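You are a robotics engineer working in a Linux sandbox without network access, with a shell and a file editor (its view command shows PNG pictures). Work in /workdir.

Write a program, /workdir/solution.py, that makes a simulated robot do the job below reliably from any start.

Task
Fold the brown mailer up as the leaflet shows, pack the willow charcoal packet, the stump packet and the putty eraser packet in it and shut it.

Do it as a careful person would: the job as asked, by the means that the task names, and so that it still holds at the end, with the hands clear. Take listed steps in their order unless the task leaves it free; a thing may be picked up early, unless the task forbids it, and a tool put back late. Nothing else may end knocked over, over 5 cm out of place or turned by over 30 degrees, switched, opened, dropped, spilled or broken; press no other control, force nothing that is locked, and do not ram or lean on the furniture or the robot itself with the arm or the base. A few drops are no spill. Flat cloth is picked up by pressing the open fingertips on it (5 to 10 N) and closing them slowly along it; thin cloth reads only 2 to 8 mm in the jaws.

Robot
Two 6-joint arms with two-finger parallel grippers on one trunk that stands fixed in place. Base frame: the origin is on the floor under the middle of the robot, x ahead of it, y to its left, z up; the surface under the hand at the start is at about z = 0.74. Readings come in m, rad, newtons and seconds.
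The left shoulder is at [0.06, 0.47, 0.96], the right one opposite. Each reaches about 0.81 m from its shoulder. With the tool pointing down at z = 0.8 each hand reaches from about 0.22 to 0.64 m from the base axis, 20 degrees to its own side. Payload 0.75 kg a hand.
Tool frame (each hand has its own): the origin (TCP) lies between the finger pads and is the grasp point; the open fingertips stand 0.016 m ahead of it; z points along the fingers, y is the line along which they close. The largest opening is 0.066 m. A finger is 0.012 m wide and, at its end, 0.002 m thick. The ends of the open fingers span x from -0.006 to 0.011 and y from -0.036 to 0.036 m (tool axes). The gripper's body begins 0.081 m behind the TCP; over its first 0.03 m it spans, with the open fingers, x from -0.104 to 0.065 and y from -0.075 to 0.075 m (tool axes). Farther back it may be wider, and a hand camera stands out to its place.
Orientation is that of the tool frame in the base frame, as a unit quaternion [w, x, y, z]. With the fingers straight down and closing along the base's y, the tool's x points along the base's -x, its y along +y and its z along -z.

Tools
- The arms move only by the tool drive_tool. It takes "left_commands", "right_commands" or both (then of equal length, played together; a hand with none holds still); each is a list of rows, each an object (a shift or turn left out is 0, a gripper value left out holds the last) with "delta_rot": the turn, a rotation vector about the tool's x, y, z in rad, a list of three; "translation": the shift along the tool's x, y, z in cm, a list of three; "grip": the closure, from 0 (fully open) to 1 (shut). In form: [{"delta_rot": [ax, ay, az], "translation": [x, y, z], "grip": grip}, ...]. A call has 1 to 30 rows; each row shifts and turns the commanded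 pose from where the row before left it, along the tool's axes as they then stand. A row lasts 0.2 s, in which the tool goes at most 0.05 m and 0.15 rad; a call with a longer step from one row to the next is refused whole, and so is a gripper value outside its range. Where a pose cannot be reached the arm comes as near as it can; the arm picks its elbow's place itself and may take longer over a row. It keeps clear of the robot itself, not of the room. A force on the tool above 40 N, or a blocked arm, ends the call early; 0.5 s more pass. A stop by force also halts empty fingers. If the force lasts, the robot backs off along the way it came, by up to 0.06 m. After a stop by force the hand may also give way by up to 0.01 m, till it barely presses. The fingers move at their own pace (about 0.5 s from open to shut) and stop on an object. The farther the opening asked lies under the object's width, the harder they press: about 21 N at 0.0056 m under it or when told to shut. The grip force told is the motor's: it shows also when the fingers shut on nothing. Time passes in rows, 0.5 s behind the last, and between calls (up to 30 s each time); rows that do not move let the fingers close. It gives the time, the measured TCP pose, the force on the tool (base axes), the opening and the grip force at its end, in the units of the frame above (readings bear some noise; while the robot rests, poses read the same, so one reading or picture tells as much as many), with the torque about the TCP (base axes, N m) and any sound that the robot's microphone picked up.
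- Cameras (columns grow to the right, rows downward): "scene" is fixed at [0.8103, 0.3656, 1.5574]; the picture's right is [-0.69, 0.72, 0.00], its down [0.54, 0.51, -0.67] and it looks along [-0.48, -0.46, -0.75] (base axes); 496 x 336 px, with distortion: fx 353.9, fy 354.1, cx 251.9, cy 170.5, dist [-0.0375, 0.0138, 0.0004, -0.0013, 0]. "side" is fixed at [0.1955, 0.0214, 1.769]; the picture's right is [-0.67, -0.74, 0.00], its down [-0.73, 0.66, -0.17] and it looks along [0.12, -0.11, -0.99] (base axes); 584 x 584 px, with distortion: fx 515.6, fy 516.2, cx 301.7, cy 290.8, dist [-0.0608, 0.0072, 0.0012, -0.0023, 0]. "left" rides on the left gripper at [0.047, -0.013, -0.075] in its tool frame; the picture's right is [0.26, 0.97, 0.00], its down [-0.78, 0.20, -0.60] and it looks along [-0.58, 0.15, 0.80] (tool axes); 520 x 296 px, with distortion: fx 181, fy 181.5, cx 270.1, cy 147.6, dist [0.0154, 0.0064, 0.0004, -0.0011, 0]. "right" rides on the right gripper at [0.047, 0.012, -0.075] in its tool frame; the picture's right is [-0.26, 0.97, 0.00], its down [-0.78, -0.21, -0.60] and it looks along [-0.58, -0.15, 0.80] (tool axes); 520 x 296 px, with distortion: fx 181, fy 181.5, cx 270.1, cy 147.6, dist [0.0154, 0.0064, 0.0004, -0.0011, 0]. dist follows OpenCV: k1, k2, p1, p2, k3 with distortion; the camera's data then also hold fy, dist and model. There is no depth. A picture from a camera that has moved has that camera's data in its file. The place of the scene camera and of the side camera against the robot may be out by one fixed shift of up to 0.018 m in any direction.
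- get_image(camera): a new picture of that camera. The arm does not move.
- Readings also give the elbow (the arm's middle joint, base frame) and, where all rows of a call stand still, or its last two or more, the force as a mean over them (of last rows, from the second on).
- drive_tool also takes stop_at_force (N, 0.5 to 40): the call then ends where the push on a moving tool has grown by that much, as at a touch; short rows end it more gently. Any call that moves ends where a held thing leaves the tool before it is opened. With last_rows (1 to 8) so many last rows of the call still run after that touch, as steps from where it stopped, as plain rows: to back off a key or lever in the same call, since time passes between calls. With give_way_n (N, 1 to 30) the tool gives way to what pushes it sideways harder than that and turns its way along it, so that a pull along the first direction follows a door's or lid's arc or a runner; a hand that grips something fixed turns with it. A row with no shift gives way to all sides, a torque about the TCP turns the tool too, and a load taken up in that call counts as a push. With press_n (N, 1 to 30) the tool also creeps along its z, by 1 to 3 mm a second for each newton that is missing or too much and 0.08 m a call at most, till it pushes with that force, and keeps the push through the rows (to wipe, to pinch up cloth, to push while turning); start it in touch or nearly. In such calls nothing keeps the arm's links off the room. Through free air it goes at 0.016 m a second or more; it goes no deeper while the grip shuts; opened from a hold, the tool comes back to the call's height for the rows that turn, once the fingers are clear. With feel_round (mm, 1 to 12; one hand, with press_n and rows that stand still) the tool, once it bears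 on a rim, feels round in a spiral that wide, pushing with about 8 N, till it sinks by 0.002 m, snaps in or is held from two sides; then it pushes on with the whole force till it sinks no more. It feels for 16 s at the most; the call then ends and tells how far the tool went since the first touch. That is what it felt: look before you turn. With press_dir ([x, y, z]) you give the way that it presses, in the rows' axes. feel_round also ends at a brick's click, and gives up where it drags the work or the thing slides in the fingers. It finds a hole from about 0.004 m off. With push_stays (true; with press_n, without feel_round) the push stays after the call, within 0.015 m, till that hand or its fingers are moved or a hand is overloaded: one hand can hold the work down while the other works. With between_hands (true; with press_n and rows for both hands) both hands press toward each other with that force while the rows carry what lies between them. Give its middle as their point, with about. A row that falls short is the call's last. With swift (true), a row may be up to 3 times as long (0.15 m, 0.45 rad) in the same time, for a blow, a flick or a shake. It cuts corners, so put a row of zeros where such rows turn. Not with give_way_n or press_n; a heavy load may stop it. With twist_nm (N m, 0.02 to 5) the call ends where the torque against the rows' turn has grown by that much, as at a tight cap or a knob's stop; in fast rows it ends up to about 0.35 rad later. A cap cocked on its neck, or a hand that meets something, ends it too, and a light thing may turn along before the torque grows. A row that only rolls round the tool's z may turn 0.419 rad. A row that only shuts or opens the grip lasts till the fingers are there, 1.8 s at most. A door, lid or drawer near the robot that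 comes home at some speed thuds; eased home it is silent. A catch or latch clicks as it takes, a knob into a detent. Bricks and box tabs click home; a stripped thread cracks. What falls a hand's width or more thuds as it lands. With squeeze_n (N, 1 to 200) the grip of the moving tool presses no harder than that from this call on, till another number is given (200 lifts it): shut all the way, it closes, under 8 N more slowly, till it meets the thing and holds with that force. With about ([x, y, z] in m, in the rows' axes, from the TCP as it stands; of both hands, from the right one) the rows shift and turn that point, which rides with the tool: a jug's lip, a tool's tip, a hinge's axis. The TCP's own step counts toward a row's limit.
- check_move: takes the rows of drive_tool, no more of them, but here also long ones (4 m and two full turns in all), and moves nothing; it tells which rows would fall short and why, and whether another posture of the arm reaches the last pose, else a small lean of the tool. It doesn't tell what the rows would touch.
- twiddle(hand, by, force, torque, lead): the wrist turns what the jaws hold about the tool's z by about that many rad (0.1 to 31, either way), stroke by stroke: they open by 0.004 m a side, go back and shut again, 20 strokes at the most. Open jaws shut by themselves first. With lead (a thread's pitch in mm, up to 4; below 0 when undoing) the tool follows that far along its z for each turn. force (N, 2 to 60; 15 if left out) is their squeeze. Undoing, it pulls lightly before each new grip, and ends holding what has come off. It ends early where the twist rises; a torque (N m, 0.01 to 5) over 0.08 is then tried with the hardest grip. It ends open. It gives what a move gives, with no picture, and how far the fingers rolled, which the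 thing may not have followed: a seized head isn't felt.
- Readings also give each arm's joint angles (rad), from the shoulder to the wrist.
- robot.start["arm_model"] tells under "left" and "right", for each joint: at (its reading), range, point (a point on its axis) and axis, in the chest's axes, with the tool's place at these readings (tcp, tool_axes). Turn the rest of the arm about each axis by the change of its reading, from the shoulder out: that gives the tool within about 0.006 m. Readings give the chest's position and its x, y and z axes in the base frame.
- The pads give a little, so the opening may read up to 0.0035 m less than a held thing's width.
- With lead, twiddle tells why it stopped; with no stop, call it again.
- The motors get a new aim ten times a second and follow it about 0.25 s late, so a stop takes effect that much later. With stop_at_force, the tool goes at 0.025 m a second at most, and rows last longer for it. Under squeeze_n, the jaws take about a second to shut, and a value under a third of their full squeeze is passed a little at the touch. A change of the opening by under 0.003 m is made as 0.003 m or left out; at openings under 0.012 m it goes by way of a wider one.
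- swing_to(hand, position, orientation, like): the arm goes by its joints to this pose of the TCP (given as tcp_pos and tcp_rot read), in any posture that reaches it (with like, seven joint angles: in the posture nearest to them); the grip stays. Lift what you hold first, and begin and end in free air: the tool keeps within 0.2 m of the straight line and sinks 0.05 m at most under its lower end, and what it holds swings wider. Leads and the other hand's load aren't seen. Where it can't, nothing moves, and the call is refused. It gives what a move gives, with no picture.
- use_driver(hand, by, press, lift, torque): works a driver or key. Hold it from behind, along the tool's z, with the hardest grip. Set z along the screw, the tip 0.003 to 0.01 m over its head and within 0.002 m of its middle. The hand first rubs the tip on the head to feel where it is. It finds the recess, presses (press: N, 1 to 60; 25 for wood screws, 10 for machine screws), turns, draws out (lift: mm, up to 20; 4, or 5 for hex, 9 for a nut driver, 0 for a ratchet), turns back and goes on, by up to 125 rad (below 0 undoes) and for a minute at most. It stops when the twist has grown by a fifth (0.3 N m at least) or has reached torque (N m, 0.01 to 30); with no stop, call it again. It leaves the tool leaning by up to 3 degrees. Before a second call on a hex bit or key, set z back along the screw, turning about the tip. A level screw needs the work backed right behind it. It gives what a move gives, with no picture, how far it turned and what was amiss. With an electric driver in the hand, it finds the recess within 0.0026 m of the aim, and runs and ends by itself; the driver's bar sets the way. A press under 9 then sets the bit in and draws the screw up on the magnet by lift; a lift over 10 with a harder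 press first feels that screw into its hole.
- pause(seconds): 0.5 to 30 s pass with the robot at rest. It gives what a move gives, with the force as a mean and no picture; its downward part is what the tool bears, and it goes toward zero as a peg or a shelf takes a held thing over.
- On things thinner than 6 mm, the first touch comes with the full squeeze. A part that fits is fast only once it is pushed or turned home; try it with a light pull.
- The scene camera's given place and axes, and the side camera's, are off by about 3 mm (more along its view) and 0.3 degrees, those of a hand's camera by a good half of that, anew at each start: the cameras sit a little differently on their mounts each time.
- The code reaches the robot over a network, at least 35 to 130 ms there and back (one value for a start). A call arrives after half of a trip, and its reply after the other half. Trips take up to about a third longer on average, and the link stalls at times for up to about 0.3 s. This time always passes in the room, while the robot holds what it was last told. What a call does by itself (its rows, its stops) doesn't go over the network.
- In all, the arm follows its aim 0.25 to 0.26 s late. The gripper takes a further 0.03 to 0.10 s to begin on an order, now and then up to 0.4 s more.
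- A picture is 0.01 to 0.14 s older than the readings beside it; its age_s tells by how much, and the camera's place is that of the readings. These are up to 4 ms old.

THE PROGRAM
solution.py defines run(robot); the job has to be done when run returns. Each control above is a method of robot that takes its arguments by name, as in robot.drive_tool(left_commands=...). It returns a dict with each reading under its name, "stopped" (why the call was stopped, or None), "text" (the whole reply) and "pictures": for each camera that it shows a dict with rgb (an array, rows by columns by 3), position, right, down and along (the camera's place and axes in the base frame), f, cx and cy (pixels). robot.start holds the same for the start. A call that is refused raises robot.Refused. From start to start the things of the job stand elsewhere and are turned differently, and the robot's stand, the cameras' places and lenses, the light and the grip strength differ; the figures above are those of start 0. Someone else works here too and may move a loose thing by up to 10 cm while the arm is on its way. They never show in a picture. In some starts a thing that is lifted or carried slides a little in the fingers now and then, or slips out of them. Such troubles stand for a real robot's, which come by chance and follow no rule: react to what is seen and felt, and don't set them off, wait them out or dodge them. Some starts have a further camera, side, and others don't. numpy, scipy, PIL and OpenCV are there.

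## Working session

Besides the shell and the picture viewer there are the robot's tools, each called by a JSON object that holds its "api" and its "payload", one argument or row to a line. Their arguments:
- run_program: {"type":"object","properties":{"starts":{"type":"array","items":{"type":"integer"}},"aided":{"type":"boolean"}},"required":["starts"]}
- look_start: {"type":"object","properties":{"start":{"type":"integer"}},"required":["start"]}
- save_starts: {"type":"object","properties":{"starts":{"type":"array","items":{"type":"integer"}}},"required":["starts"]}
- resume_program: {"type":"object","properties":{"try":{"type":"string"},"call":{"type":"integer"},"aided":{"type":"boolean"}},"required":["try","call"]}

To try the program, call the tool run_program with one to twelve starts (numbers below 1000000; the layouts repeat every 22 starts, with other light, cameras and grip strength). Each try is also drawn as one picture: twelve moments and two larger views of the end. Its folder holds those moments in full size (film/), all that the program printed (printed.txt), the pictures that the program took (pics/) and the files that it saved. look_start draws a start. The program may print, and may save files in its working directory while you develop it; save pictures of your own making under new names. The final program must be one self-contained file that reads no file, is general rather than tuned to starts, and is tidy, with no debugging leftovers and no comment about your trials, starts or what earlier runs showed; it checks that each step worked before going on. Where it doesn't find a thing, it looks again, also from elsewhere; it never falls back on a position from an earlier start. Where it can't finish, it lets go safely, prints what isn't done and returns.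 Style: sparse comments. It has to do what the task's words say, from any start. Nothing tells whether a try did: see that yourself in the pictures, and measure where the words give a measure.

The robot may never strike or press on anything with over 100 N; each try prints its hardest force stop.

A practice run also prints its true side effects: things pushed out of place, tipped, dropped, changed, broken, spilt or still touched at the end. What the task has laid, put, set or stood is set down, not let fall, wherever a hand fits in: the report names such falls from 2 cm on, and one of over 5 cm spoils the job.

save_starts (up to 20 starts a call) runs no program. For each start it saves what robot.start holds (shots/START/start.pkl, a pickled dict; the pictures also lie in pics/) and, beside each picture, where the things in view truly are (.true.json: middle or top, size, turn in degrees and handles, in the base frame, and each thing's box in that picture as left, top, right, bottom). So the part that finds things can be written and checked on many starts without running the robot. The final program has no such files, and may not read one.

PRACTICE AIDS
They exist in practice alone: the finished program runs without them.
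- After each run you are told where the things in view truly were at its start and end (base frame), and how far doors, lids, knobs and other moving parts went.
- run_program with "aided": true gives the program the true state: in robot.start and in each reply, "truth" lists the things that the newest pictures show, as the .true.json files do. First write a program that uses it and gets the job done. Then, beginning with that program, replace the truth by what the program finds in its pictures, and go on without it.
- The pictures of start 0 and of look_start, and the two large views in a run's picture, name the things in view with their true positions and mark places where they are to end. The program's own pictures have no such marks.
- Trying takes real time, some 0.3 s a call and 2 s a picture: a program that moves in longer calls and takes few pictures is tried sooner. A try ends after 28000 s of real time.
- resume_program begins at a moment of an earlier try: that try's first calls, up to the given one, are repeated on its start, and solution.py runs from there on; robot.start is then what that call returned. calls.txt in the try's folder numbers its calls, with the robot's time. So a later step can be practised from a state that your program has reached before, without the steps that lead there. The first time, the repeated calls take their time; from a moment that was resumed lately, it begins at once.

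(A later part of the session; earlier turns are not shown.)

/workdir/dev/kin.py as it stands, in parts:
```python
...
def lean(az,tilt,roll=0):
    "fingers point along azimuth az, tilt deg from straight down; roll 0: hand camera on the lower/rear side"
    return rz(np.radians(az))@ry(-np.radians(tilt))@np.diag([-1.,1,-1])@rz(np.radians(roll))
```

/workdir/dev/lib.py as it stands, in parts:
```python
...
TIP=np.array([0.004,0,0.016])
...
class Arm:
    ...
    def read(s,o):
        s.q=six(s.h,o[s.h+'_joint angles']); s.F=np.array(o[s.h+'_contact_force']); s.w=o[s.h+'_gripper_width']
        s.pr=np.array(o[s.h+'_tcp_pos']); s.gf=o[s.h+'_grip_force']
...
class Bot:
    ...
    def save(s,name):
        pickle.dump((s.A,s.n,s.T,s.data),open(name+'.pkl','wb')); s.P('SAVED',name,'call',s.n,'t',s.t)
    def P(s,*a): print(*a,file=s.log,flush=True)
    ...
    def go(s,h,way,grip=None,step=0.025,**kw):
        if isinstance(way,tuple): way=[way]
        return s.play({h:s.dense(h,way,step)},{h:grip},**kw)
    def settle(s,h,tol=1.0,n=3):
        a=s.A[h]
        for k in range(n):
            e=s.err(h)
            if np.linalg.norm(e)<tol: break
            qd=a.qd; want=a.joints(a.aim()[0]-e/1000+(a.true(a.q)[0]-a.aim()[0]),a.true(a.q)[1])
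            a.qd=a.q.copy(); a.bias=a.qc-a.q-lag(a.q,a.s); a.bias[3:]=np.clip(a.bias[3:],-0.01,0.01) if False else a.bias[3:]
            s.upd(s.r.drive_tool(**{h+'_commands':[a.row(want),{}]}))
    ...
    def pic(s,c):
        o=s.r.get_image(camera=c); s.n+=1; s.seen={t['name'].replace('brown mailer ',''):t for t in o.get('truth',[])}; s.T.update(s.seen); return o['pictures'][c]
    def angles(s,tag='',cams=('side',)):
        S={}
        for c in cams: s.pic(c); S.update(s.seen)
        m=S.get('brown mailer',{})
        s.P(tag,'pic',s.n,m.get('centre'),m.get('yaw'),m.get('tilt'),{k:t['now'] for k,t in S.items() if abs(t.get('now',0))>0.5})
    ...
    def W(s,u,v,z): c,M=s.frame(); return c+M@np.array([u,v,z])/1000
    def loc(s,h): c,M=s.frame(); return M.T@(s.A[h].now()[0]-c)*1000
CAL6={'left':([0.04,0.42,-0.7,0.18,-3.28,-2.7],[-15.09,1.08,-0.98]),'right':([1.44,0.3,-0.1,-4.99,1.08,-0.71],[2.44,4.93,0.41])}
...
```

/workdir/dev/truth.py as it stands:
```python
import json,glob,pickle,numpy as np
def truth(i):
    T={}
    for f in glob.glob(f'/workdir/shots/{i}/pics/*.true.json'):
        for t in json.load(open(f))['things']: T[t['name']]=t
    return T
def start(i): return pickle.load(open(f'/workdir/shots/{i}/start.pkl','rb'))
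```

```bash
cd /workdir && cat dev/lib.py && cat solution.py
```

```text
import numpy as np,pickle,os,glob
from kin import *
TIP=np.array([0.004,0,0.016])
KP=np.array([500,530,450,50,60,30.])
def rv(R): return Rot.from_matrix(R).as_rotvec()
def Rv(v): return Rot.from_rotvec(v).as_matrix()
def lag(q,s):
    "command minus reading for joints that last moved in direction s"
    re=L1*np.sin(q[1]+A1); rw=L2*np.sin(q[1]+q[2])
    up=np.array([2,0.5-31*re,11-52*rw,4.5,2.6,1.]); dn=np.array([-2,-14.5-93*re,3-80*rw,-4.5,-7.3,-1.])
    return ((up+dn)/2+s*(up-dn)/2)/1000
class Arm:
    def __init__(s,h,o,off=np.zeros(6),b=np.zeros(3)):
        s.h=h; s.off=np.radians(off); s.b=np.array(b)/1000; s.read(o); s.grip=0; s.sync(np.zeros(6))
    def sync(s,st):
        s.s=st; s.qd=s.q.copy(); s.bias=np.zeros(6); s.qc=s.q+lag(s.q,st)
    def read(s,o):
        s.q=six(s.h,o[s.h+'_joint angles']); s.F=np.array(o[s.h+'_contact_force']); s.w=o[s.h+'_gripper_width']
        s.pr=np.array(o[s.h+'_tcp_pos']); s.gf=o[s.h+'_grip_force']
    def true(s,q):
        p,R=fk(s.h,q+s.off); return p+s.b+R@TIP,R
    def now(s):
        p,R=s.true(s.q); return p+s.pr-fk(s.h,s.q)[0],R
    def aim(s): return s.true(s.qd)
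    def joints(s,p,R):
        q=ik(s.h,p-s.b-R@TIP,R)
        if q is None: raise ValueError(f'{s.h} cannot reach {p}')
        q=q-s.off
        if abs(q[5])>3.0 or abs(q[3])>3.0 or q[4]>2.15 or q[1]>1.2 or np.linalg.norm(fk(s.h,q)[0]-fk(s.h,q)[1][:,2]*L3-SH[s.h])>0.598: raise ValueError(f'{s.h} joint limit {q} at {p}')
        return q
    def row(s,qd):
        s.s=np.clip(s.s+(qd-s.qd)/0.001,-1,1); s.qd=qd
        qc=qd+lag(qd,s.s)+s.bias; p0,R0=fk(s.h,s.qc); p,R=fk(s.h,qc); s.qc=qc
        return {'translation':(R0.T@(p-p0)*100).tolist(),'delta_rot':rv(R0.T@R).tolist()}
class Bot:
    def __init__(s,robot,cal,resume=None):
        s.r=robot; s.n=0; s.log=open('log.txt','w'); s.T={}; s.oktext='every row is in reach'; s.check=True
        if resume:
            s.A,s.n,s.T,s.data=pickle.load(open(resume,'rb')); return
        s.data={}
        s.A={h:Arm(h,robot.start,*cal[h]) for h in SH}
        for h,y in (('left',0.42),('right',-0.42)): s.swing(h,[0.36,y,0.98],lean(0,0))
    def save(s,name):
        pickle.dump((s.A,s.n,s.T,s.data),open(name+'.pkl','wb')); s.P('SAVED',name,'call',s.n,'t',s.t)
    def P(s,*a): print(*a,file=s.log,flush=True)
    def upd(s,o):
        s.n+=1; s.t=o['t']
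        for a in s.A.values(): a.read(o)
        t=[l for l in o['text'].split('\n') if not l.startswith(('left','right','chest','t:'))]
        if t or o['stopped']: s.P('  call',s.n,str(t or o['stopped'])[:250])
    def swing(s,h,p,R):
        a=s.A[h]; qd=a.joints(np.array(p),R); st=np.sign(qd-a.q); j=qd+lag(qd,st); p,R=fk(h,j); q=Rot.from_matrix(R).as_quat(); g=SG[h]
        s.upd(s.r.swing_to(hand=h,position=p.tolist(),orientation=[float(q[3]),*q[:3].tolist()],like=[float(x) for x in (g*j[0],j[1],0,j[2],g*j[3],j[4],g*j[5])]))
        a.qc=j; a.qd=qd; a.s=st; a.bias=np.zeros(6)
    def dense(s,h,way,step,turn=0.1):
        p0,R0=s.A[h].aim(); out=[]
        for p,R in way:
            p=np.array(p,float); R=R0 if R is None else R; v=rv(R0.T@R)
            n=int(max(1,np.ceil(np.linalg.norm(p-p0)/step-1e-3),np.ceil(np.linalg.norm(v)/turn)))
            out+=[(p0+(p-p0)*k/n,R0@Rv(v*k/n)) for k in range(1,n+1)]; p0,R0=p,R
        return out
    def play(s,paths,grips={},**kw):
        n=max(len(P) for P in paths.values())
        Q={h:[s.A[h].joints(*P[min(i,len(P)-1)]) for i in range(n)] for h,P in paths.items()}
        for h in Q:
            d=np.abs(np.diff([s.A[h].qd]+Q[h],axis=0)).max()
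            if d>0.6: raise ValueError(f'{h} joint jump {d}')
        for i in range(0,n,30):
            cmd={}
            for h in Q:
                rows=[s.A[h].row(q) for q in Q[h][i:i+30]]
                if grips.get(h) is not None: rows[0]['grip']=s.A[h].grip=grips[h]
                cmd[h+'_commands']=rows
            if s.check:
                k=s.r.check_move(**cmd); s.n+=1
                if k['text']!=s.oktext: s.P('  check',s.n,k['text'][:400])
            o=s.r.drive_tool(**cmd,**kw); s.upd(o); bad=False
            for h in Q:
                a=s.A[h]; (p,R),(p1,R1)=a.now(),a.aim()
                if o['stopped'] or np.linalg.norm(p-p1)>0.025 or np.linalg.norm(rv(R.T@R1))>0.12:
                    s.P('  RESYNC',h,s.n,(p-p1)*1000,np.degrees(rv(R.T@R1))); a.sync(a.s); bad=True
            if bad: break
        return o
    def go(s,h,way,grip=None,step=0.025,**kw):
        if isinstance(way,tuple): way=[way]
        return s.play({h:s.dense(h,way,step)},{h:grip},**kw)
    def settle(s,h,tol=1.0,n=3):
        a=s.A[h]
        for k in range(n):
            e=s.err(h)
            if np.linalg.norm(e)<tol: break
            qd=a.qd; want=a.joints(a.aim()[0]-e/1000+(a.true(a.q)[0]-a.aim()[0]),a.true(a.q)[1])
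            a.qd=a.q.copy(); a.bias=a.qc-a.q-lag(a.q,a.s); a.bias[3:]=np.clip(a.bias[3:],-0.01,0.01) if False else a.bias[3:]
            s.upd(s.r.drive_tool(**{h+'_commands':[a.row(want),{}]}))
    def err(s,h): a=s.A[h]; return (a.now()[0]-a.aim()[0])*1000
    def pic(s,c):
        o=s.r.get_image(camera=c); s.n+=1; s.seen={t['name'].replace('brown mailer ',''):t for t in o.get('truth',[])}; s.T.update(s.seen); return o['pictures'][c]
    def angles(s,tag='',cams=('side',)):
        S={}
        for c in cams: s.pic(c); S.update(s.seen)
        m=S.get('brown mailer',{})
        s.P(tag,'pic',s.n,m.get('centre'),m.get('yaw'),m.get('tilt'),{k:t['now'] for k,t in S.items() if abs(t.get('now',0))>0.5})
    def frame(s):
        m=s.T['brown mailer']; c=np.array([*m['centre'][:2],0.74]); return c,rz(np.radians(m['yaw']+90))
    def W(s,u,v,z): c,M=s.frame(); return c+M@np.array([u,v,z])/1000
    def loc(s,h): c,M=s.frame(); return M.T@(s.A[h].now()[0]-c)*1000
CAL6={'left':([0.04,0.42,-0.7,0.18,-3.28,-2.7],[-15.09,1.08,-0.98]),'right':([1.44,0.3,-0.1,-4.99,1.08,-0.71],[2.44,4.93,0.41])}
CAL3={'left':([0.05,-0.01,0.19,1.28,3.12,0.12],[9.11,-3.2,-0.99]),'right':([0.42,0.11,0.13,-0.85,1.24,3.24],[6.71,-0.31,1.72])}
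np.set_printoptions(precision=1,suppress=True,linewidth=200)
import sys; sys.path.insert(0,'/workdir/dev')
from lib import *
def run(robot):
    B=Bot(robot,CAL6,'/workdir/runs/010_start6/a.pkl'); L,Rr=B.A['left'],B.A['right']; W=B.W; B.check=False
    B.pic('left')
    def rep(t):
        B.pic('left'); B.P(t,B.n,'at',B.loc('left'),'F',L.F,'wing',B.seen.get('left lid wing',{}).get('now'),B.seen.get('brown mailer',{}).get('centre'))
    for name,R,g,dy in (('A',lean(-90,25,-90),1,0),('B',lean(-90,48,-90),1,0),('C',lean(-90,55,-90),0,0.033)):
        sg=np.sign(-R[2,1]); off=-R[:,1]*dy*sg
        B.go('left',[(L.aim()[0]+[0,0,0.03],None),(W(175,145,30)+off,R),(W(175,145,4)+off,R)],grip=g); B.settle('left')
        B.go('left',(W(175,143,-3)+off,R),step=0.002); rep(name+' down')
        B.go('left',(W(175,118,-3)+off,R),step=0.003); rep(name+' in')
        for z in (0,2,4,7,12):
            B.go('left',(W(175,118,z)+off,R),step=0.0007); rep(name+' up%d'%z)
        B.go('left',(W(175,150,12)+off,R),step=0.005); rep(name+' out')
```

```bash
cd /workdir && cat dev/kin.py && cat dev/dry.py && cat dev/cam.py && cat dev/blank.py && ls runs
```

```text
import numpy as np
from scipy.spatial.transform import Rotation as Rot
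def R_of(q): return Rot.from_quat([q[1],q[2],q[3],q[0]]).as_matrix()
def rx(a): c,s=np.cos(a),np.sin(a); return np.array([[1,0,0],[0,c,-s],[0,s,c]])
def ry(a): c,s=np.cos(a),np.sin(a); return np.array([[c,0,s],[0,1,0],[-s,0,c]])
def rz(a): c,s=np.cos(a),np.sin(a); return np.array([[c,-s,0],[s,c,0],[0,0,1]])
SH={'left':np.array([0.06,0.47,0.96]),'right':np.array([0.06,-0.47,0.96])}
SG={'left':-1,'right':1}
L1,A1,L2,L3=0.30585,0.19595,0.3,0.1997
T0=np.array([[0,0,1],[0,1,0],[-1,0,0.]])
def six(h,j):
    s=SG[h]; return np.array([s*j[0],j[1],j[3],s*j[4],j[5],s*j[6]])
def fk(h,q,frames=False):
    R1=rz(q[0]); R2=R1@ry(q[1]); e=SH[h]+R2@np.array([L1*np.sin(A1),0,L1*np.cos(A1)])
    R3=R2@ry(q[2]-np.pi/2); w=e+R3[:,0]*L2
    R4=R3@rx(q[3]); R5=R4@ry(q[4]); R6=R5@rx(q[5])
    if frames: return [(SH[h],R1[:,2]),(SH[h],R1[:,1]),(e,R1[:,1]),(w,R3[:,0]),(w,R4[:,1]),(w,R5[:,0])]
    return w+R6[:,0]*L3,R6@T0
def ik(h,p,R):
    w=p-R[:,2]*L3-SH[h]; q0=np.arctan2(w[1],w[0]); r=np.hypot(w[0],w[1]); d=np.linalg.norm(w)
    if d>L1+L2-0.004: return None
    a=np.arctan2(r,w[2])-np.arccos((L1**2+d*d-L2**2)/(2*L1*d)); q1=a-A1
    q2=np.pi-np.arccos((L1**2+L2**2-d*d)/(2*L1*L2))+A1
    M=(rz(q0)@ry(q1+q2-np.pi/2)).T@R@T0.T
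    q4=np.arccos(np.clip(M[0,0],-1,1)); q3=np.arctan2(M[1,0],-M[2,0]); q5=np.arctan2(M[0,1],M[0,2])
    return np.array([q0,q1,q2,q3,q4,q5])
def lean(az,tilt,roll=0):
    "fingers point along azimuth az, tilt deg from straight down; roll 0: hand camera on the lower/rear side"
    return rz(np.radians(az))@ry(-np.radians(tilt))@np.diag([-1.,1,-1])@rz(np.radians(roll))
"kinematic dry run: python3 dev/dry.py START"
import sys,os,pickle,runpy; sys.path.insert(0,'/workdir/dev')
from lib import *
from truth import truth
class Fake:
    class Refused(Exception): pass
    def __init__(s,i):
        s.start=pickle.load(open(f'/workdir/shots/{i}/start.pkl','rb')); s.truth=list(truth(i).values()); s.start['truth']=s.truth
        s.q={h:six(h,s.start[h+'_joint angles']) for h in SH}; s.c={h:fk(h,s.q[h]) for h in SH}; s.t=0; s.w={h:0.066 for h in SH}; s.qc=dict(s.q)
    def put(s,h,p,R):
        s.c[h]=(p,R); qc=ik(h,p,R); assert qc is not None,('reach',h,p)
        s.q[h]=np.clip(s.q[h],qc-lag(qc,1),qc-lag(qc,-1))
    def out(s):
        o={'text':'','stopped':None,'t':s.t,'truth':s.truth,'pictures':s.start['pictures']}
        for h in SH:
            q=s.q[h]; g=SG[h]; o[h+'_joint angles']=[g*q[0],q[1],0,q[2],g*q[3],q[4],g*q[5]]; o[h+'_tcp_pos']=fk(h,q)[0]
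            o[h+'_contact_force']=[0,0,0]; o[h+'_gripper_width']=s.w[h]; o[h+'_grip_force']=0
        return o
    def swing_to(s,hand,position,orientation,like=None): s.put(hand,np.array(position),R_of(orientation)); return s.out()
    def check_move(s,**k): return {'text':'every row is in reach'}
    def pause(s,seconds): return s.out()
    def get_image(s,camera): return s.out()
    def drive_tool(s,**k):
        for h in SH:
            for r in k.get(h+'_commands',[]):
                p,R=s.c[h]; t=np.array(r.get('translation',[0,0,0]))/100; v=np.array(r.get('delta_rot',[0,0,0.]))
                assert np.linalg.norm(t)<=0.05 and np.linalg.norm(v)<=0.15,('long row',t,v)
                s.put(h,p+R@t,R@Rv(v))
                if 'grip' in r: s.w[h]=0.066*(1-r['grip'])
        return s.out()
os.makedirs('/tmp/dry',exist_ok=True); os.chdir('/tmp/dry')
import lib
F=Fake(int(sys.argv[1])); _i=lib.Bot.__init__
def init(s,robot,cal,resume=None):
    _i(s,robot,cal,resume)
    if resume:
        for h,a in s.A.items(): F.q[h]=a.q.copy(); F.c[h]=fk(h,a.qc)
        F.truth=[{**t,'name':t['name']} for t in s.T.values()]
lib.Bot.__init__=init
runpy.run_path('/workdir/solution.py')['run'](F); print('dry ok')
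import json,cv2,numpy as np
from scipy.spatial.transform import Rotation as Rot
def load(path):
    c=json.load(open(path+'.json')); c={k:(np.array(v) if isinstance(v,list) else v) for k,v in c.items()}
    c['rgb']=cv2.imread(path+'.png')[:,:,::-1].copy(); return c
def camR(c):
    R=np.array([c['right'],c['down'],c['along']]).T
    u,_,vt=np.linalg.svd(R); return u@vt
def proj(c,P,R=None,p=None):
    R=camR(c) if R is None else R; p=c['position'] if p is None else p
    X=(np.asarray(P)-p)@R; x=X[...,0]/X[...,2]; y=X[...,1]/X[...,2]
    k1,k2,p1,p2,k3=c['dist']; r2=x*x+y*y; s=1+k1*r2+k2*r2*r2+k3*r2**3
    return np.stack([c['f']*(x*s+2*p1*x*y+p2*(r2+2*x*x))+c['cx'],c['fy']*(y*s+p1*(r2+2*y*y)+2*p2*x*y)+c['cy']],-1)
def ray(c,uv,R=None):
    R=camR(c) if R is None else R
    K=np.array([[c['f'],0,c['cx']],[0,c['fy'],c['cy']],[0,0,1]])
    n=cv2.undistortPoints(np.array(uv,float).reshape(-1,1,2),K,np.array(c['dist'],float)).reshape(-1,2)
    return np.c_[n,np.ones(len(n))]@R.T
def onplane(c,uv,z,R=None,p=None):
    d=ray(c,uv,R); p=c['position'] if p is None else p
    return p+d*((z-p[2])/d[:,2])[:,None]
def rect(c,ctr,yaw,z,ur,vr,res,R=None,p=None):
    us=np.arange(ur[1],ur[0],-res); vs=np.arange(vr[1],vr[0],-res)
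    V,U=np.meshgrid(vs,us); a=np.radians(yaw)
    P=np.stack([ctr[0]+U*np.cos(a)-V*np.sin(a),ctr[1]+U*np.sin(a)+V*np.cos(a),U*0+z],-1)
    m=proj(c,P,R,p).astype(np.float32)
    return cv2.remap(c['rgb'],m[...,0],m[...,1],cv2.INTER_CUBIC)
import numpy as np,cv2
from cam import *
from scipy.ndimage import map_coordinates, gaussian_filter
from scipy.optimize import least_squares
HALF=[(-115,10),(-115,86.5),(-111,86.5),(-110.5,110),(-96,133),(-55,133),(-55,87),(-53,87),(-53,152.5),(-49,152.5),(-46.5,220),(-8.5,220),(8.5,220),(46.5,220),(49,152.5),(53,152.5),(53,87),(55,87),(55,133),(96,133),(110.5,110),(112,86),(115,79),(118,82),(125,98),(137,113),(150,125),(162,131.7),(187.7,131.7),(207.5,78),(215,78),(215,72.3),(252,72.3),(262,69.6),(269,62.3),(272,52)]
OUT=np.array(HALF+[(u,-v) for u,v in HALF[::-1]])/1000
def samples(step=0.004):
    P=[];N=[]
    for a,b in zip(OUT[:-1],OUT[1:]):
        L=np.linalg.norm(b-a)
        if L<0.009 or (abs(abs(a[0])-0.054)<0.002 and abs(abs(b[0])-0.054)<0.002) or abs(a[0])==abs(b[0])==0.0085: continue
        n=max(1,int((L-0.004)/step)); d=(b-a)/L
        for t in (np.arange(n)+.5)/n*(L-0.004)+0.002: P.append(a+t*d); N.append([-d[1],d[0]])
    return np.array(P),np.array(N)
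def chroma(rgb):
    f=gaussian_filter(rgb.astype(np.float32),(0.7,0.7,0))
    return (f[...,0]-f[...,2])/(f.sum(2)+30), f.mean(2)
def fitcam(c,ctr,yaw,verbose=False,R=None,p=None,ranges=(30,20,12,6,4,3)):
    a=np.radians(yaw); M=np.array([[np.cos(a),-np.sin(a)],[np.sin(a),np.cos(a)]])
    P,N=samples(); W=np.c_[P@M.T+ctr,np.full(len(P),0.7425)]; Wn=np.c_[N@M.T,np.zeros(len(P))]
    ch,lum=chroma(c['rgb']); R=camR(c) if R is None else R; p=c['position'].copy() if p is None else p
    h,w=ch.shape
    for rg in ranges:
        uv=proj(c,W,R,p); T=np.c_[-Wn[:,1],Wn[:,0],Wn[:,2]]
        t=proj(c,W+T*1e-3,R,p)-uv; n=np.c_[t[:,1],-t[:,0]]; n/=np.linalg.norm(n,axis=1)[:,None]
        n*=np.sign(((proj(c,W+Wn*1e-3,R,p)-uv)*n).sum(1))[:,None]
        s=np.arange(-rg-2,rg+2.01,0.5); Q=uv[:,None]+n[:,None]*s[None,:,None]
        C=map_coordinates(ch,[Q[...,1],Q[...,0]],order=1,cval=np.nan); L=map_coordinates(lum,[Q[...,1],Q[...,0]],order=1,cval=0)
        g=C[:,:-6]-C[:,6:]; g[np.isnan(g)|(L[:,6:]<75)|(L[:,:-6]<75)]=0
        k=g.argmax(1); gm=g.max(1); ok=(gm>0.05)&(((W-p)@R)[:,2]>0.02)&(k>0)&(k<g.shape[1]-1)
        i=np.arange(len(k)); k=np.clip(k,1,g.shape[1]-2); d=(g[i,k+1]-g[i,k-1])/(2*(2*g[i,k]-g[i,k+1]-g[i,k-1])+1e-9)
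        tgt=uv+n*(s[k+3]+0.5*d)[:,None]
        f=lambda x:((proj(c,W[ok],Rot.from_rotvec(x[:3]).as_matrix()@R,p+x[3:])-tgt[ok])*n[ok]).sum(1)
        o=least_squares(f,np.zeros(6),loss='cauchy',f_scale=max(0.5,rg/6))
        R=Rot.from_rotvec(o.x[:3]).as_matrix()@R; p=p+o.x[3:]
    return R,p,ok.sum(),np.median(abs(o.fun))
003_start0
004_start3
004_start6
005_start6
006_start6
007_start6
008_start6
009_start6
010_start6
011_start6
```

View /workdir/start0/pics/000_side.png

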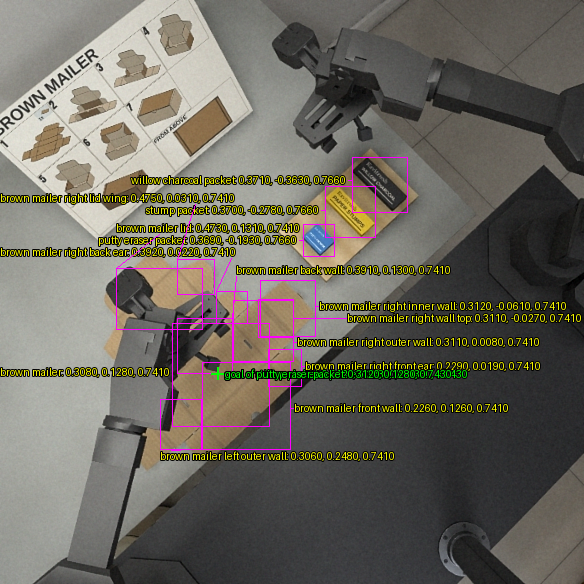

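View /workdir/start0/pics/000_scene.png

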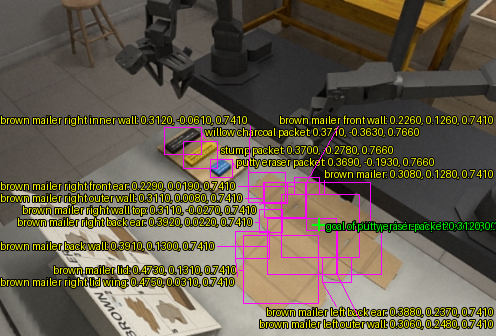

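```bash
cd /workdir && ls runs/011_start6 runs/011_start6/pics runs/011_start6/film; cat runs/011_start6/log.txt; cat runs/010_start6/log.txt; ls v; cat dev/mont.py
```

```text
runs/011_start6:
calls.txt
film
film.png
log.txt
pics
printed.txt
solution.py

runs/011_start6/film:
00_0s.png
01_9s.png
02_17s.png
03_23s.png
04_29s.png
05_35s.png
06_46s.png
07_52s.png
08_58s.png
09_65s.png
10_72s.png
11_74s.png

runs/011_start6/pics:
019_left.json
019_left.png
025_left.json
025_left.png
027_left.json
027_left.png
030_left.json
030_left.png
032_left.json
032_left.png
034_left.json
034_left.png
036_left.json
036_left.png
039_left.json
039_left.png
041_left.json
041_left.png
047_left.json
047_left.png
050_left.json
050_left.png
052_left.json
052_left.png
054_left.json
054_left.png
056_left.json
056_left.png
059_left.json
059_left.png
061_left.json
061_left.png
063_left.json
063_left.png
068_left.json
068_left.png
070_left.json
070_left.png
073_left.json
073_left.png
075_left.json
075_left.png
077_left.json
077_left.png
079_left.json
079_left.png
082_left.json
082_left.png
084_left.json
084_left.png
A down 21 at [175.7 143.9  -0.4] F [-11.1   7.4   9.7] wing 0.0 [0.314, 0.048, 0.742]
A in 23 at [182.5 133.5  -0.8] F [-12.8  10.2  10.4] wing 0.0 [0.315, 0.048, 0.742]
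A up0 25 at [183.  133.3  -0.2] F [-2.5  3.8 -8.2] wing 0.6 [0.315, 0.048, 0.742]
A up2 27 at [183.  133.3   0.2] F [ 4.9  2.6 -8. ] wing 1.0 [0.315, 0.048, 0.742]
A up4 29 at [183.4 133.2   1.6] F [15.  -2.3 -9. ] wing 2.8 [0.315, 0.048, 0.742]
A up7 31 at [174.9 119.    6.8] F [12.9 -6.7 -8.7] wing 1.2 [0.315, 0.048, 0.742]
A up12 33 at [172.8 120.2   9.6] F [ 6.7 -4.1 -8.4] wing 1.2 [0.315, 0.048, 0.742]
A out 35 at [175.6 152.2  12. ] F [15.  -6.7 -7.2] wing 1.2 [0.315, 0.048, 0.742]
B down 40 at [175.1 142.1  -0.1] F [-14.2   5.3  12.4] wing 1.2 [0.315, 0.048, 0.742]
B in 42 at [184.8 133.3   0.1] F [-8.5  9.  10.1] wing 0.8 [0.315, 0.048, 0.742]
B up0 44 at [181.7 133.1  -0.3] F [ 13.5   1.7 -10.3] wing 0.9 [0.315, 0.048, 0.742]
B up2 46 at [180.7 133.1  -0.1] F [ 12.8   1.7 -11.3] wing 0.9 [0.315, 0.048, 0.742]
B up4 48 at [170.4 116.7   3.8] F [ 10.   -4.3 -10.2] wing 0.0 [0.315, 0.048, 0.742]
B up7 50 at [171.1 116.1   7. ] F [ 10.3  -3.9 -10.2] wing 0.0 [0.315, 0.048, 0.742]
B up12 52 at [171.  116.   11.5] F [ 8.  -4.3 -9.8] wing 0.0 [0.315, 0.048, 0.742]
B out 54 at [174.  148.9  13.2] F [ 12.2  -4.4 -10.7] wing 0.0 [0.315, 0.048, 0.742]
C down 58 at [177.2 126.   27.8] F [-4.2  3.4 10.2] wing 0.0 [0.315, 0.048, 0.742]
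C in 60 at [187.7 113.6  27.8] F [-9.1  9.   9.7] wing 0.0 [0.315, 0.048, 0.742]
C up0 62 at [185.4 113.3  27.9] F [12.7  0.3 -9.8] wing 0.0 [0.315, 0.048, 0.742]
C up2 64 at [183.1 113.3  28. ] F [13.5 -0.8 -9.9] wing 0.0 [0.315, 0.048, 0.742]
C up4 66 at [182.7 113.2  28.2] F [ 10.9   0.8 -10.3] wing 0.0 [0.315, 0.048, 0.742]
C up7 68 at [182.7 113.1  32.3] F [ 14.6   0.4 -11.7] wing 3.8 [0.315, 0.048, 0.742]
C up12 70 at [173.6  99.1  38.9] F [10.7 -4.2 -9.2] wing 0.1 [0.315, 0.048, 0.742]
C out 72 at [175.6 130.7  38.5] F [11.7 -4.6 -8.7] wing 0.1 [0.315, 0.048, 0.742]
 pic 3 [0.311, 0.045, 0.741] -90.0 0 {}
hover right err [ 1.2 -0.1  1.7] at [166.2  44.9  13.7] F [-11.4 -14.6   5.8]
settled right err [-0.7 -0.9 -1.2] at [164.9  43.7  10.8] F [16.4 17.7 -9.5]
press right err [ 3.9  2.9 11.2] at [168.9  47.9   7.2] F [-10.3 -10.2  10.7]
hover left err [ 1.9 -0.1  0.2] at [176.9 139.9   8.2] F [-9.8  4.1  3.9]
settled left err [ 0.4  0.2 -0. ] at [175.2 139.8   7.9] F [15.6 -6.8 -7. ]
down left err [ 0.4 -0.2  0.8] at [175.4 139.8  -0.2] F [-10.1   3.7   5.4]
SAVED a call 15 t 19.5
135 left err [-1.1  1.6 -0.4] at [173.9 136.6   0.1] F [-11.1   5.1   3.3]
132 left err [ 0.2  4.7 -0.8] at [175.2 136.7  -0.3] F [-12.3   7.1   3.9]
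130 left err [ 1.6  6.6 -0.8] at [176.6 136.6  -0.3] F [-13.8   7.5   4.6]
128 left err [ 2.3  8.6 -0.7] at [177.3 136.6  -0.2] F [-13.5   8.5   3.6]
touch pic 25 [0.314, 0.047, 0.742] -90.0 0 {}
lift left err [0.2 1.5 1.7] at [175.2 120.8  18.6] F [-0.2 -0.9 -9. ]
20 pic 29 [0.314, 0.047, 0.742] -90.0 0 {}
lift left err [-0.8  1.4  0.7] at [174.2 100.9  41.2] F [ 0.2 -0.7 -8.1]
60 pic 33 [0.314, 0.048, 0.742] -90.0 0 {}
back pic 37 [0.314, 0.048, 0.742] -90.0 0 {}
SAVED b call 37 t 31.8
a.png
b.png
c.png
import sys,cv2,numpy as np
def mont(files,out,cols=4,scale=1.0,labels=None):
    ims=[cv2.imread(f) if isinstance(f,str) else f for f in files]
    ims=[cv2.resize(i,None,fx=scale,fy=scale,interpolation=cv2.INTER_AREA if scale<1 else cv2.INTER_CUBIC) for i in ims]
    h=max(i.shape[0] for i in ims); w=max(i.shape[1] for i in ims)
    rows=(len(ims)+cols-1)//cols
    M=np.zeros((rows*h,cols*w,3),np.uint8)
    for k,i in enumerate(ims):
        r,c=divmod(k,cols); M[r*h:r*h+i.shape[0],c*w:c*w+i.shape[1]]=i
        lab=labels[k] if labels else (files[k].split('/')[-1] if isinstance(files[k],str) else str(k))
        cv2.putText(M,str(lab),(c*w+3,r*h+14),0,0.45,(0,255,255),1)
    cv2.imwrite(out,M)
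if __name__=='__main__':
    mont(sys.argv[4:],sys.argv[1],int(sys.argv[2]),float(sys.argv[3]))
```

```bash
cd /workdir && python3 - <<'E'
import re
s=open('dev/lib.py').read()
s=s.replace("s.h=h; s.off=np.radians(off)","s.tip=TIP.copy(); s.h=h; s.off=np.radians(off)")
s=s.replace("return p+s.b+R@TIP,R","return p+s.b+R@s.tip,R").replace("p-s.b-R@TIP","p-s.b-R@s.tip")
open('dev/lib.py','w').write(s)
E
cat > solution.py <<'E'
import sys; sys.path.insert(0,'/workdir/dev')
from lib import *
def run(robot):
    B=Bot(robot,CAL6); L,Rr=B.A['left'],B.A['right']; W=B.W
    B.angles('start')
    def rep(t):
        B.pic('side'); S=dict(B.seen); B.pic('left'); S.update(B.seen); m=B.T['brown mailer']
        B.P(t,B.n,'at',B.loc('left'),'F',L.F,{k:t['now'] for k,t in S.items() if abs(t.get('now',0))>0.2},m['centre'],m['yaw'],m.get('tilt'))
    R=lean(75,35,0)
    B.go('right',[(W(0,-30,80),R),(W(0,-30,14),R)],grip=1); B.settle('right')
    B.go('right',(W(0,-30,-4),R),step=0.003); B.P('right',B.loc('right'),Rr.F)
    R=lean(-90,12,-90); L.tip=TIP+[0,0.033*np.sign(-R[2,1]),0]
    B.go('left',[(W(28,228,60),R),(W(28,228,8),R)],grip=0); B.settle('left')
    B.save('a'); B.check=False
    B.go('left',(W(28,227,-2),R),step=0.002); rep('down')
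    B.go('left',(W(28,214,-2),R),step=0.003); rep('in')
    B.go('left',(W(28,212,10),R),step=0.003); rep('up10')
    B.go('left',(W(28,207,22),R),step=0.003); rep('up22')
    B.go('left',(W(28,195,35),R),step=0.003); rep('up35')
    B.go('left',(W(28,240,35),R),step=0.005); rep('out')
E
python3 dev/dry.py 6
```

```text
dry ok
```

{"api": "run_program", "payload": {
  "starts": [6],
  "aided": true
}}

```text
start 6: the program ran to its end; ended at 31 s after 33 calls; force stops 0; side effects: mailer is still touched; picture: runs/012_start6/film.png
truly, at the start (base frame, m): brown mailer middle [0.311, 0.045, 0.741], turned -90.0 degrees; willow charcoal packet middle [0.506, -0.397, 0.766], turned -151.0 degrees; brown mailer inside top [0.315, 0.045, 0.743], turned -90.0 degrees; stump packet middle [0.464, -0.323, 0.766], turned -151.0 degrees; putty eraser packet middle [0.422, -0.249, 0.766], turned -151.0 degrees; brown mailer front wall middle [0.229, 0.045, 0.741], turned to 0.0 degrees (shut 90.0, open 0.0); brown mailer right front ear middle [0.23, -0.063, 0.741], turned to -0.0 degrees (shut 90.0, open 0.0); brown mailer right outer wall middle [0.311, -0.075, 0.741], turned to -0.0 degrees (shut 90.0, open 0.0); brown mailer right wall top middle [0.311, -0.11, 0.741], turned to -0.0 degrees (shut 90.0, open 0.0); brown mailer back wall middle [0.395, 0.044, 0.741], turned to -0.0 degrees (shut 90.0, open 0.0); brown mailer right back ear middle [0.393, -0.063, 0.741], turned to 0.0 degrees (shut 90.0, open 0.0); brown mailer right inner wall middle [0.311, -0.144, 0.741], turned to -0.0 degrees (shut 90.0, open 0.0); brown mailer left front ear middle [0.23, 0.152, 0.741], turned to -0.0 degrees (shut 90.0, open 0.0); brown mailer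 left outer wall middle [0.311, 0.165, 0.741], turned to -0.0 degrees (shut 90.0, open 0.0); brown mailer left back ear middle [0.393, 0.152, 0.741], turned to 0.0 degrees (shut 90.0, open 0.0); brown mailer lid middle [0.476, 0.044, 0.741], turned to -0.0 degrees (shut 90.0, open 0.0)
truly, at the end (base frame, m): brown mailer middle [0.315, 0.048, 0.741], turned -91.0 degrees; willow charcoal packet middle [0.506, -0.397, 0.766], turned -151.0 degrees; brown mailer inside top [0.319, 0.048, 0.743], turned -91.0 degrees; stump packet middle [0.464, -0.323, 0.766], turned -151.0 degrees; putty eraser packet middle [0.422, -0.249, 0.766], turned -151.0 degrees; brown mailer left inner wall middle [0.319, 0.237, 0.742], turned to -0.1 degrees (shut 90.0, open 0.0); brown mailer left wall top middle [0.319, 0.203, 0.742], turned to -0.2 degrees (shut 90.0, open 0.0); brown mailer right outer wall middle [0.312, -0.072, 0.742], turned to 0.1 degrees (shut 90.0, open 0.0); brown mailer back wall middle [0.398, 0.046, 0.742], turned to 0.0 degrees (shut 90.0, open 0.0); brown mailer front wall middle [0.232, 0.05, 0.742], turned to 0.0 degrees (shut 90.0, open 0.0); brown mailer right back ear middle [0.394, -0.061, 0.742], turned to 0.0 degrees (shut 90.0, open 0.0); brown mailer left outer wall middle [0.318, 0.168, 0.742], turned to 0.4 degrees (shut 90.0, open 0.0); brown mailer right front ear middle [0.231, -0.057, 0.742], turned to 0.0 degrees (shut 90.0, open 0.0); brown mailer right wall top middle [0.311, -0.107, 0.742], turned to -0.0 degrees (shut 90.0, open 0.0); brown mailer left back ear middle [0.399, 0.154, 0.742], turned to 0.0 degrees (shut 90.0, open 0.0); brown mailer right inner wall middle [0.311, -0.141, 0.742], turned to -0.0 degrees (shut 90.0, open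 0.0)
truly, parts that move: brown mailer front wall turns from 90 (shut) to 0 (open) degrees: 0 at the start, 0 to 0 on the way, 0 at the end; brown mailer right front ear turns from 90 (shut) to 0 (open) degrees: -0 at the start, -0 to -0 on the way, 0 at the end; brown mailer right outer wall turns from 90 (shut) to 0 (open) degrees: -0 at the start, -0 to 0.1 on the way, 0.1 at the end; brown mailer right wall top turns from 90 (shut) to 0 (open) degrees: -0 at the start, -0 to -0 on the way, -0 at the end; brown mailer back wall turns from 90 (shut) to 0 (open) degrees: -0 at the start, -0 to -0 on the way, 0 at the end; brown mailer right back ear turns from 90 (shut) to 0 (open) degrees: 0 at the start, 0 to 0 on the way, 0 at the end; brown mailer right inner wall turns from 90 (shut) to 0 (open) degrees: -0 at the start, -0 to -0 on the way, -0 at the end; brown mailer left front ear turns from 90 (shut) to 0 (open) degrees: -0 at the start, -0 to -0 on the way, 0 at the end
```

```bash
cd /workdir && cat runs/012_start6/log.txt; ls runs/012_start6/pics/*.png; python3 dev/mont.py v/a.png 3 1 runs/012_start6/pics/*left.png
```

```text
start pic 3 [0.311, 0.045, 0.741] -90.0 0 {}
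right [  3.8 -25.5   7.5] [ -6.1 -10.5  15.2]
SAVED a call 15 t 19.6
down 18 at [ 23.9 223.9  -0.4] F [-9.4  8.7 18.5] {} [0.313, 0.05, 0.741] -90.0 0
in 21 at [ 24.1 223.5  -0.3] F [-15.7  15.5  20.1] {} [0.313, 0.05, 0.741] -90.0 0
up10 24 at [ 26.3 220.    7.3] F [  0.2   4.3 -10.3] {'left inner wall': 1.4, 'left wall top': 1.6, 'left outer wall': 1.8} [0.314, 0.05, 0.741] -90.0 0
up22 27 at [ 24.5 219.1  18.8] F [-0.3  6.7 -9.3] {'left inner wall': 5.7, 'left wall top': 6.0, 'left outer wall': 2.7} [0.314, 0.049, 0.741] -91.0 0
up35 30 at [ 25.5 197.5  34.2] F [-0.2  0.8 -9.1] {'left outer wall': 0.4} [0.315, 0.048, 0.741] -91.0 0
out 33 at [ 27.1 239.7  34.4] F [10.  -5.5 -6.3] {'left outer wall': 0.4} [0.315, 0.048, 0.741] -91.0 0
runs/012_start6/pics/000_left.png
runs/012_start6/pics/000_right.png
runs/012_start6/pics/000_scene.png
runs/012_start6/pics/000_side.png
runs/012_start6/pics/003_side.png
runs/012_start6/pics/019_side.png
runs/012_start6/pics/020_left.png
runs/012_start6/pics/023_side.png
runs/012_start6/pics/024_left.png
runs/012_start6/pics/026_side.png
runs/012_start6/pics/027_left.png
runs/012_start6/pics/029_side.png
runs/012_start6/pics/030_left.png
runs/012_start6/pics/033_side.png
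runs/012_start6/pics/034_left.png
runs/012_start6/pics/036_side.png
runs/012_start6/pics/037_left.png
```

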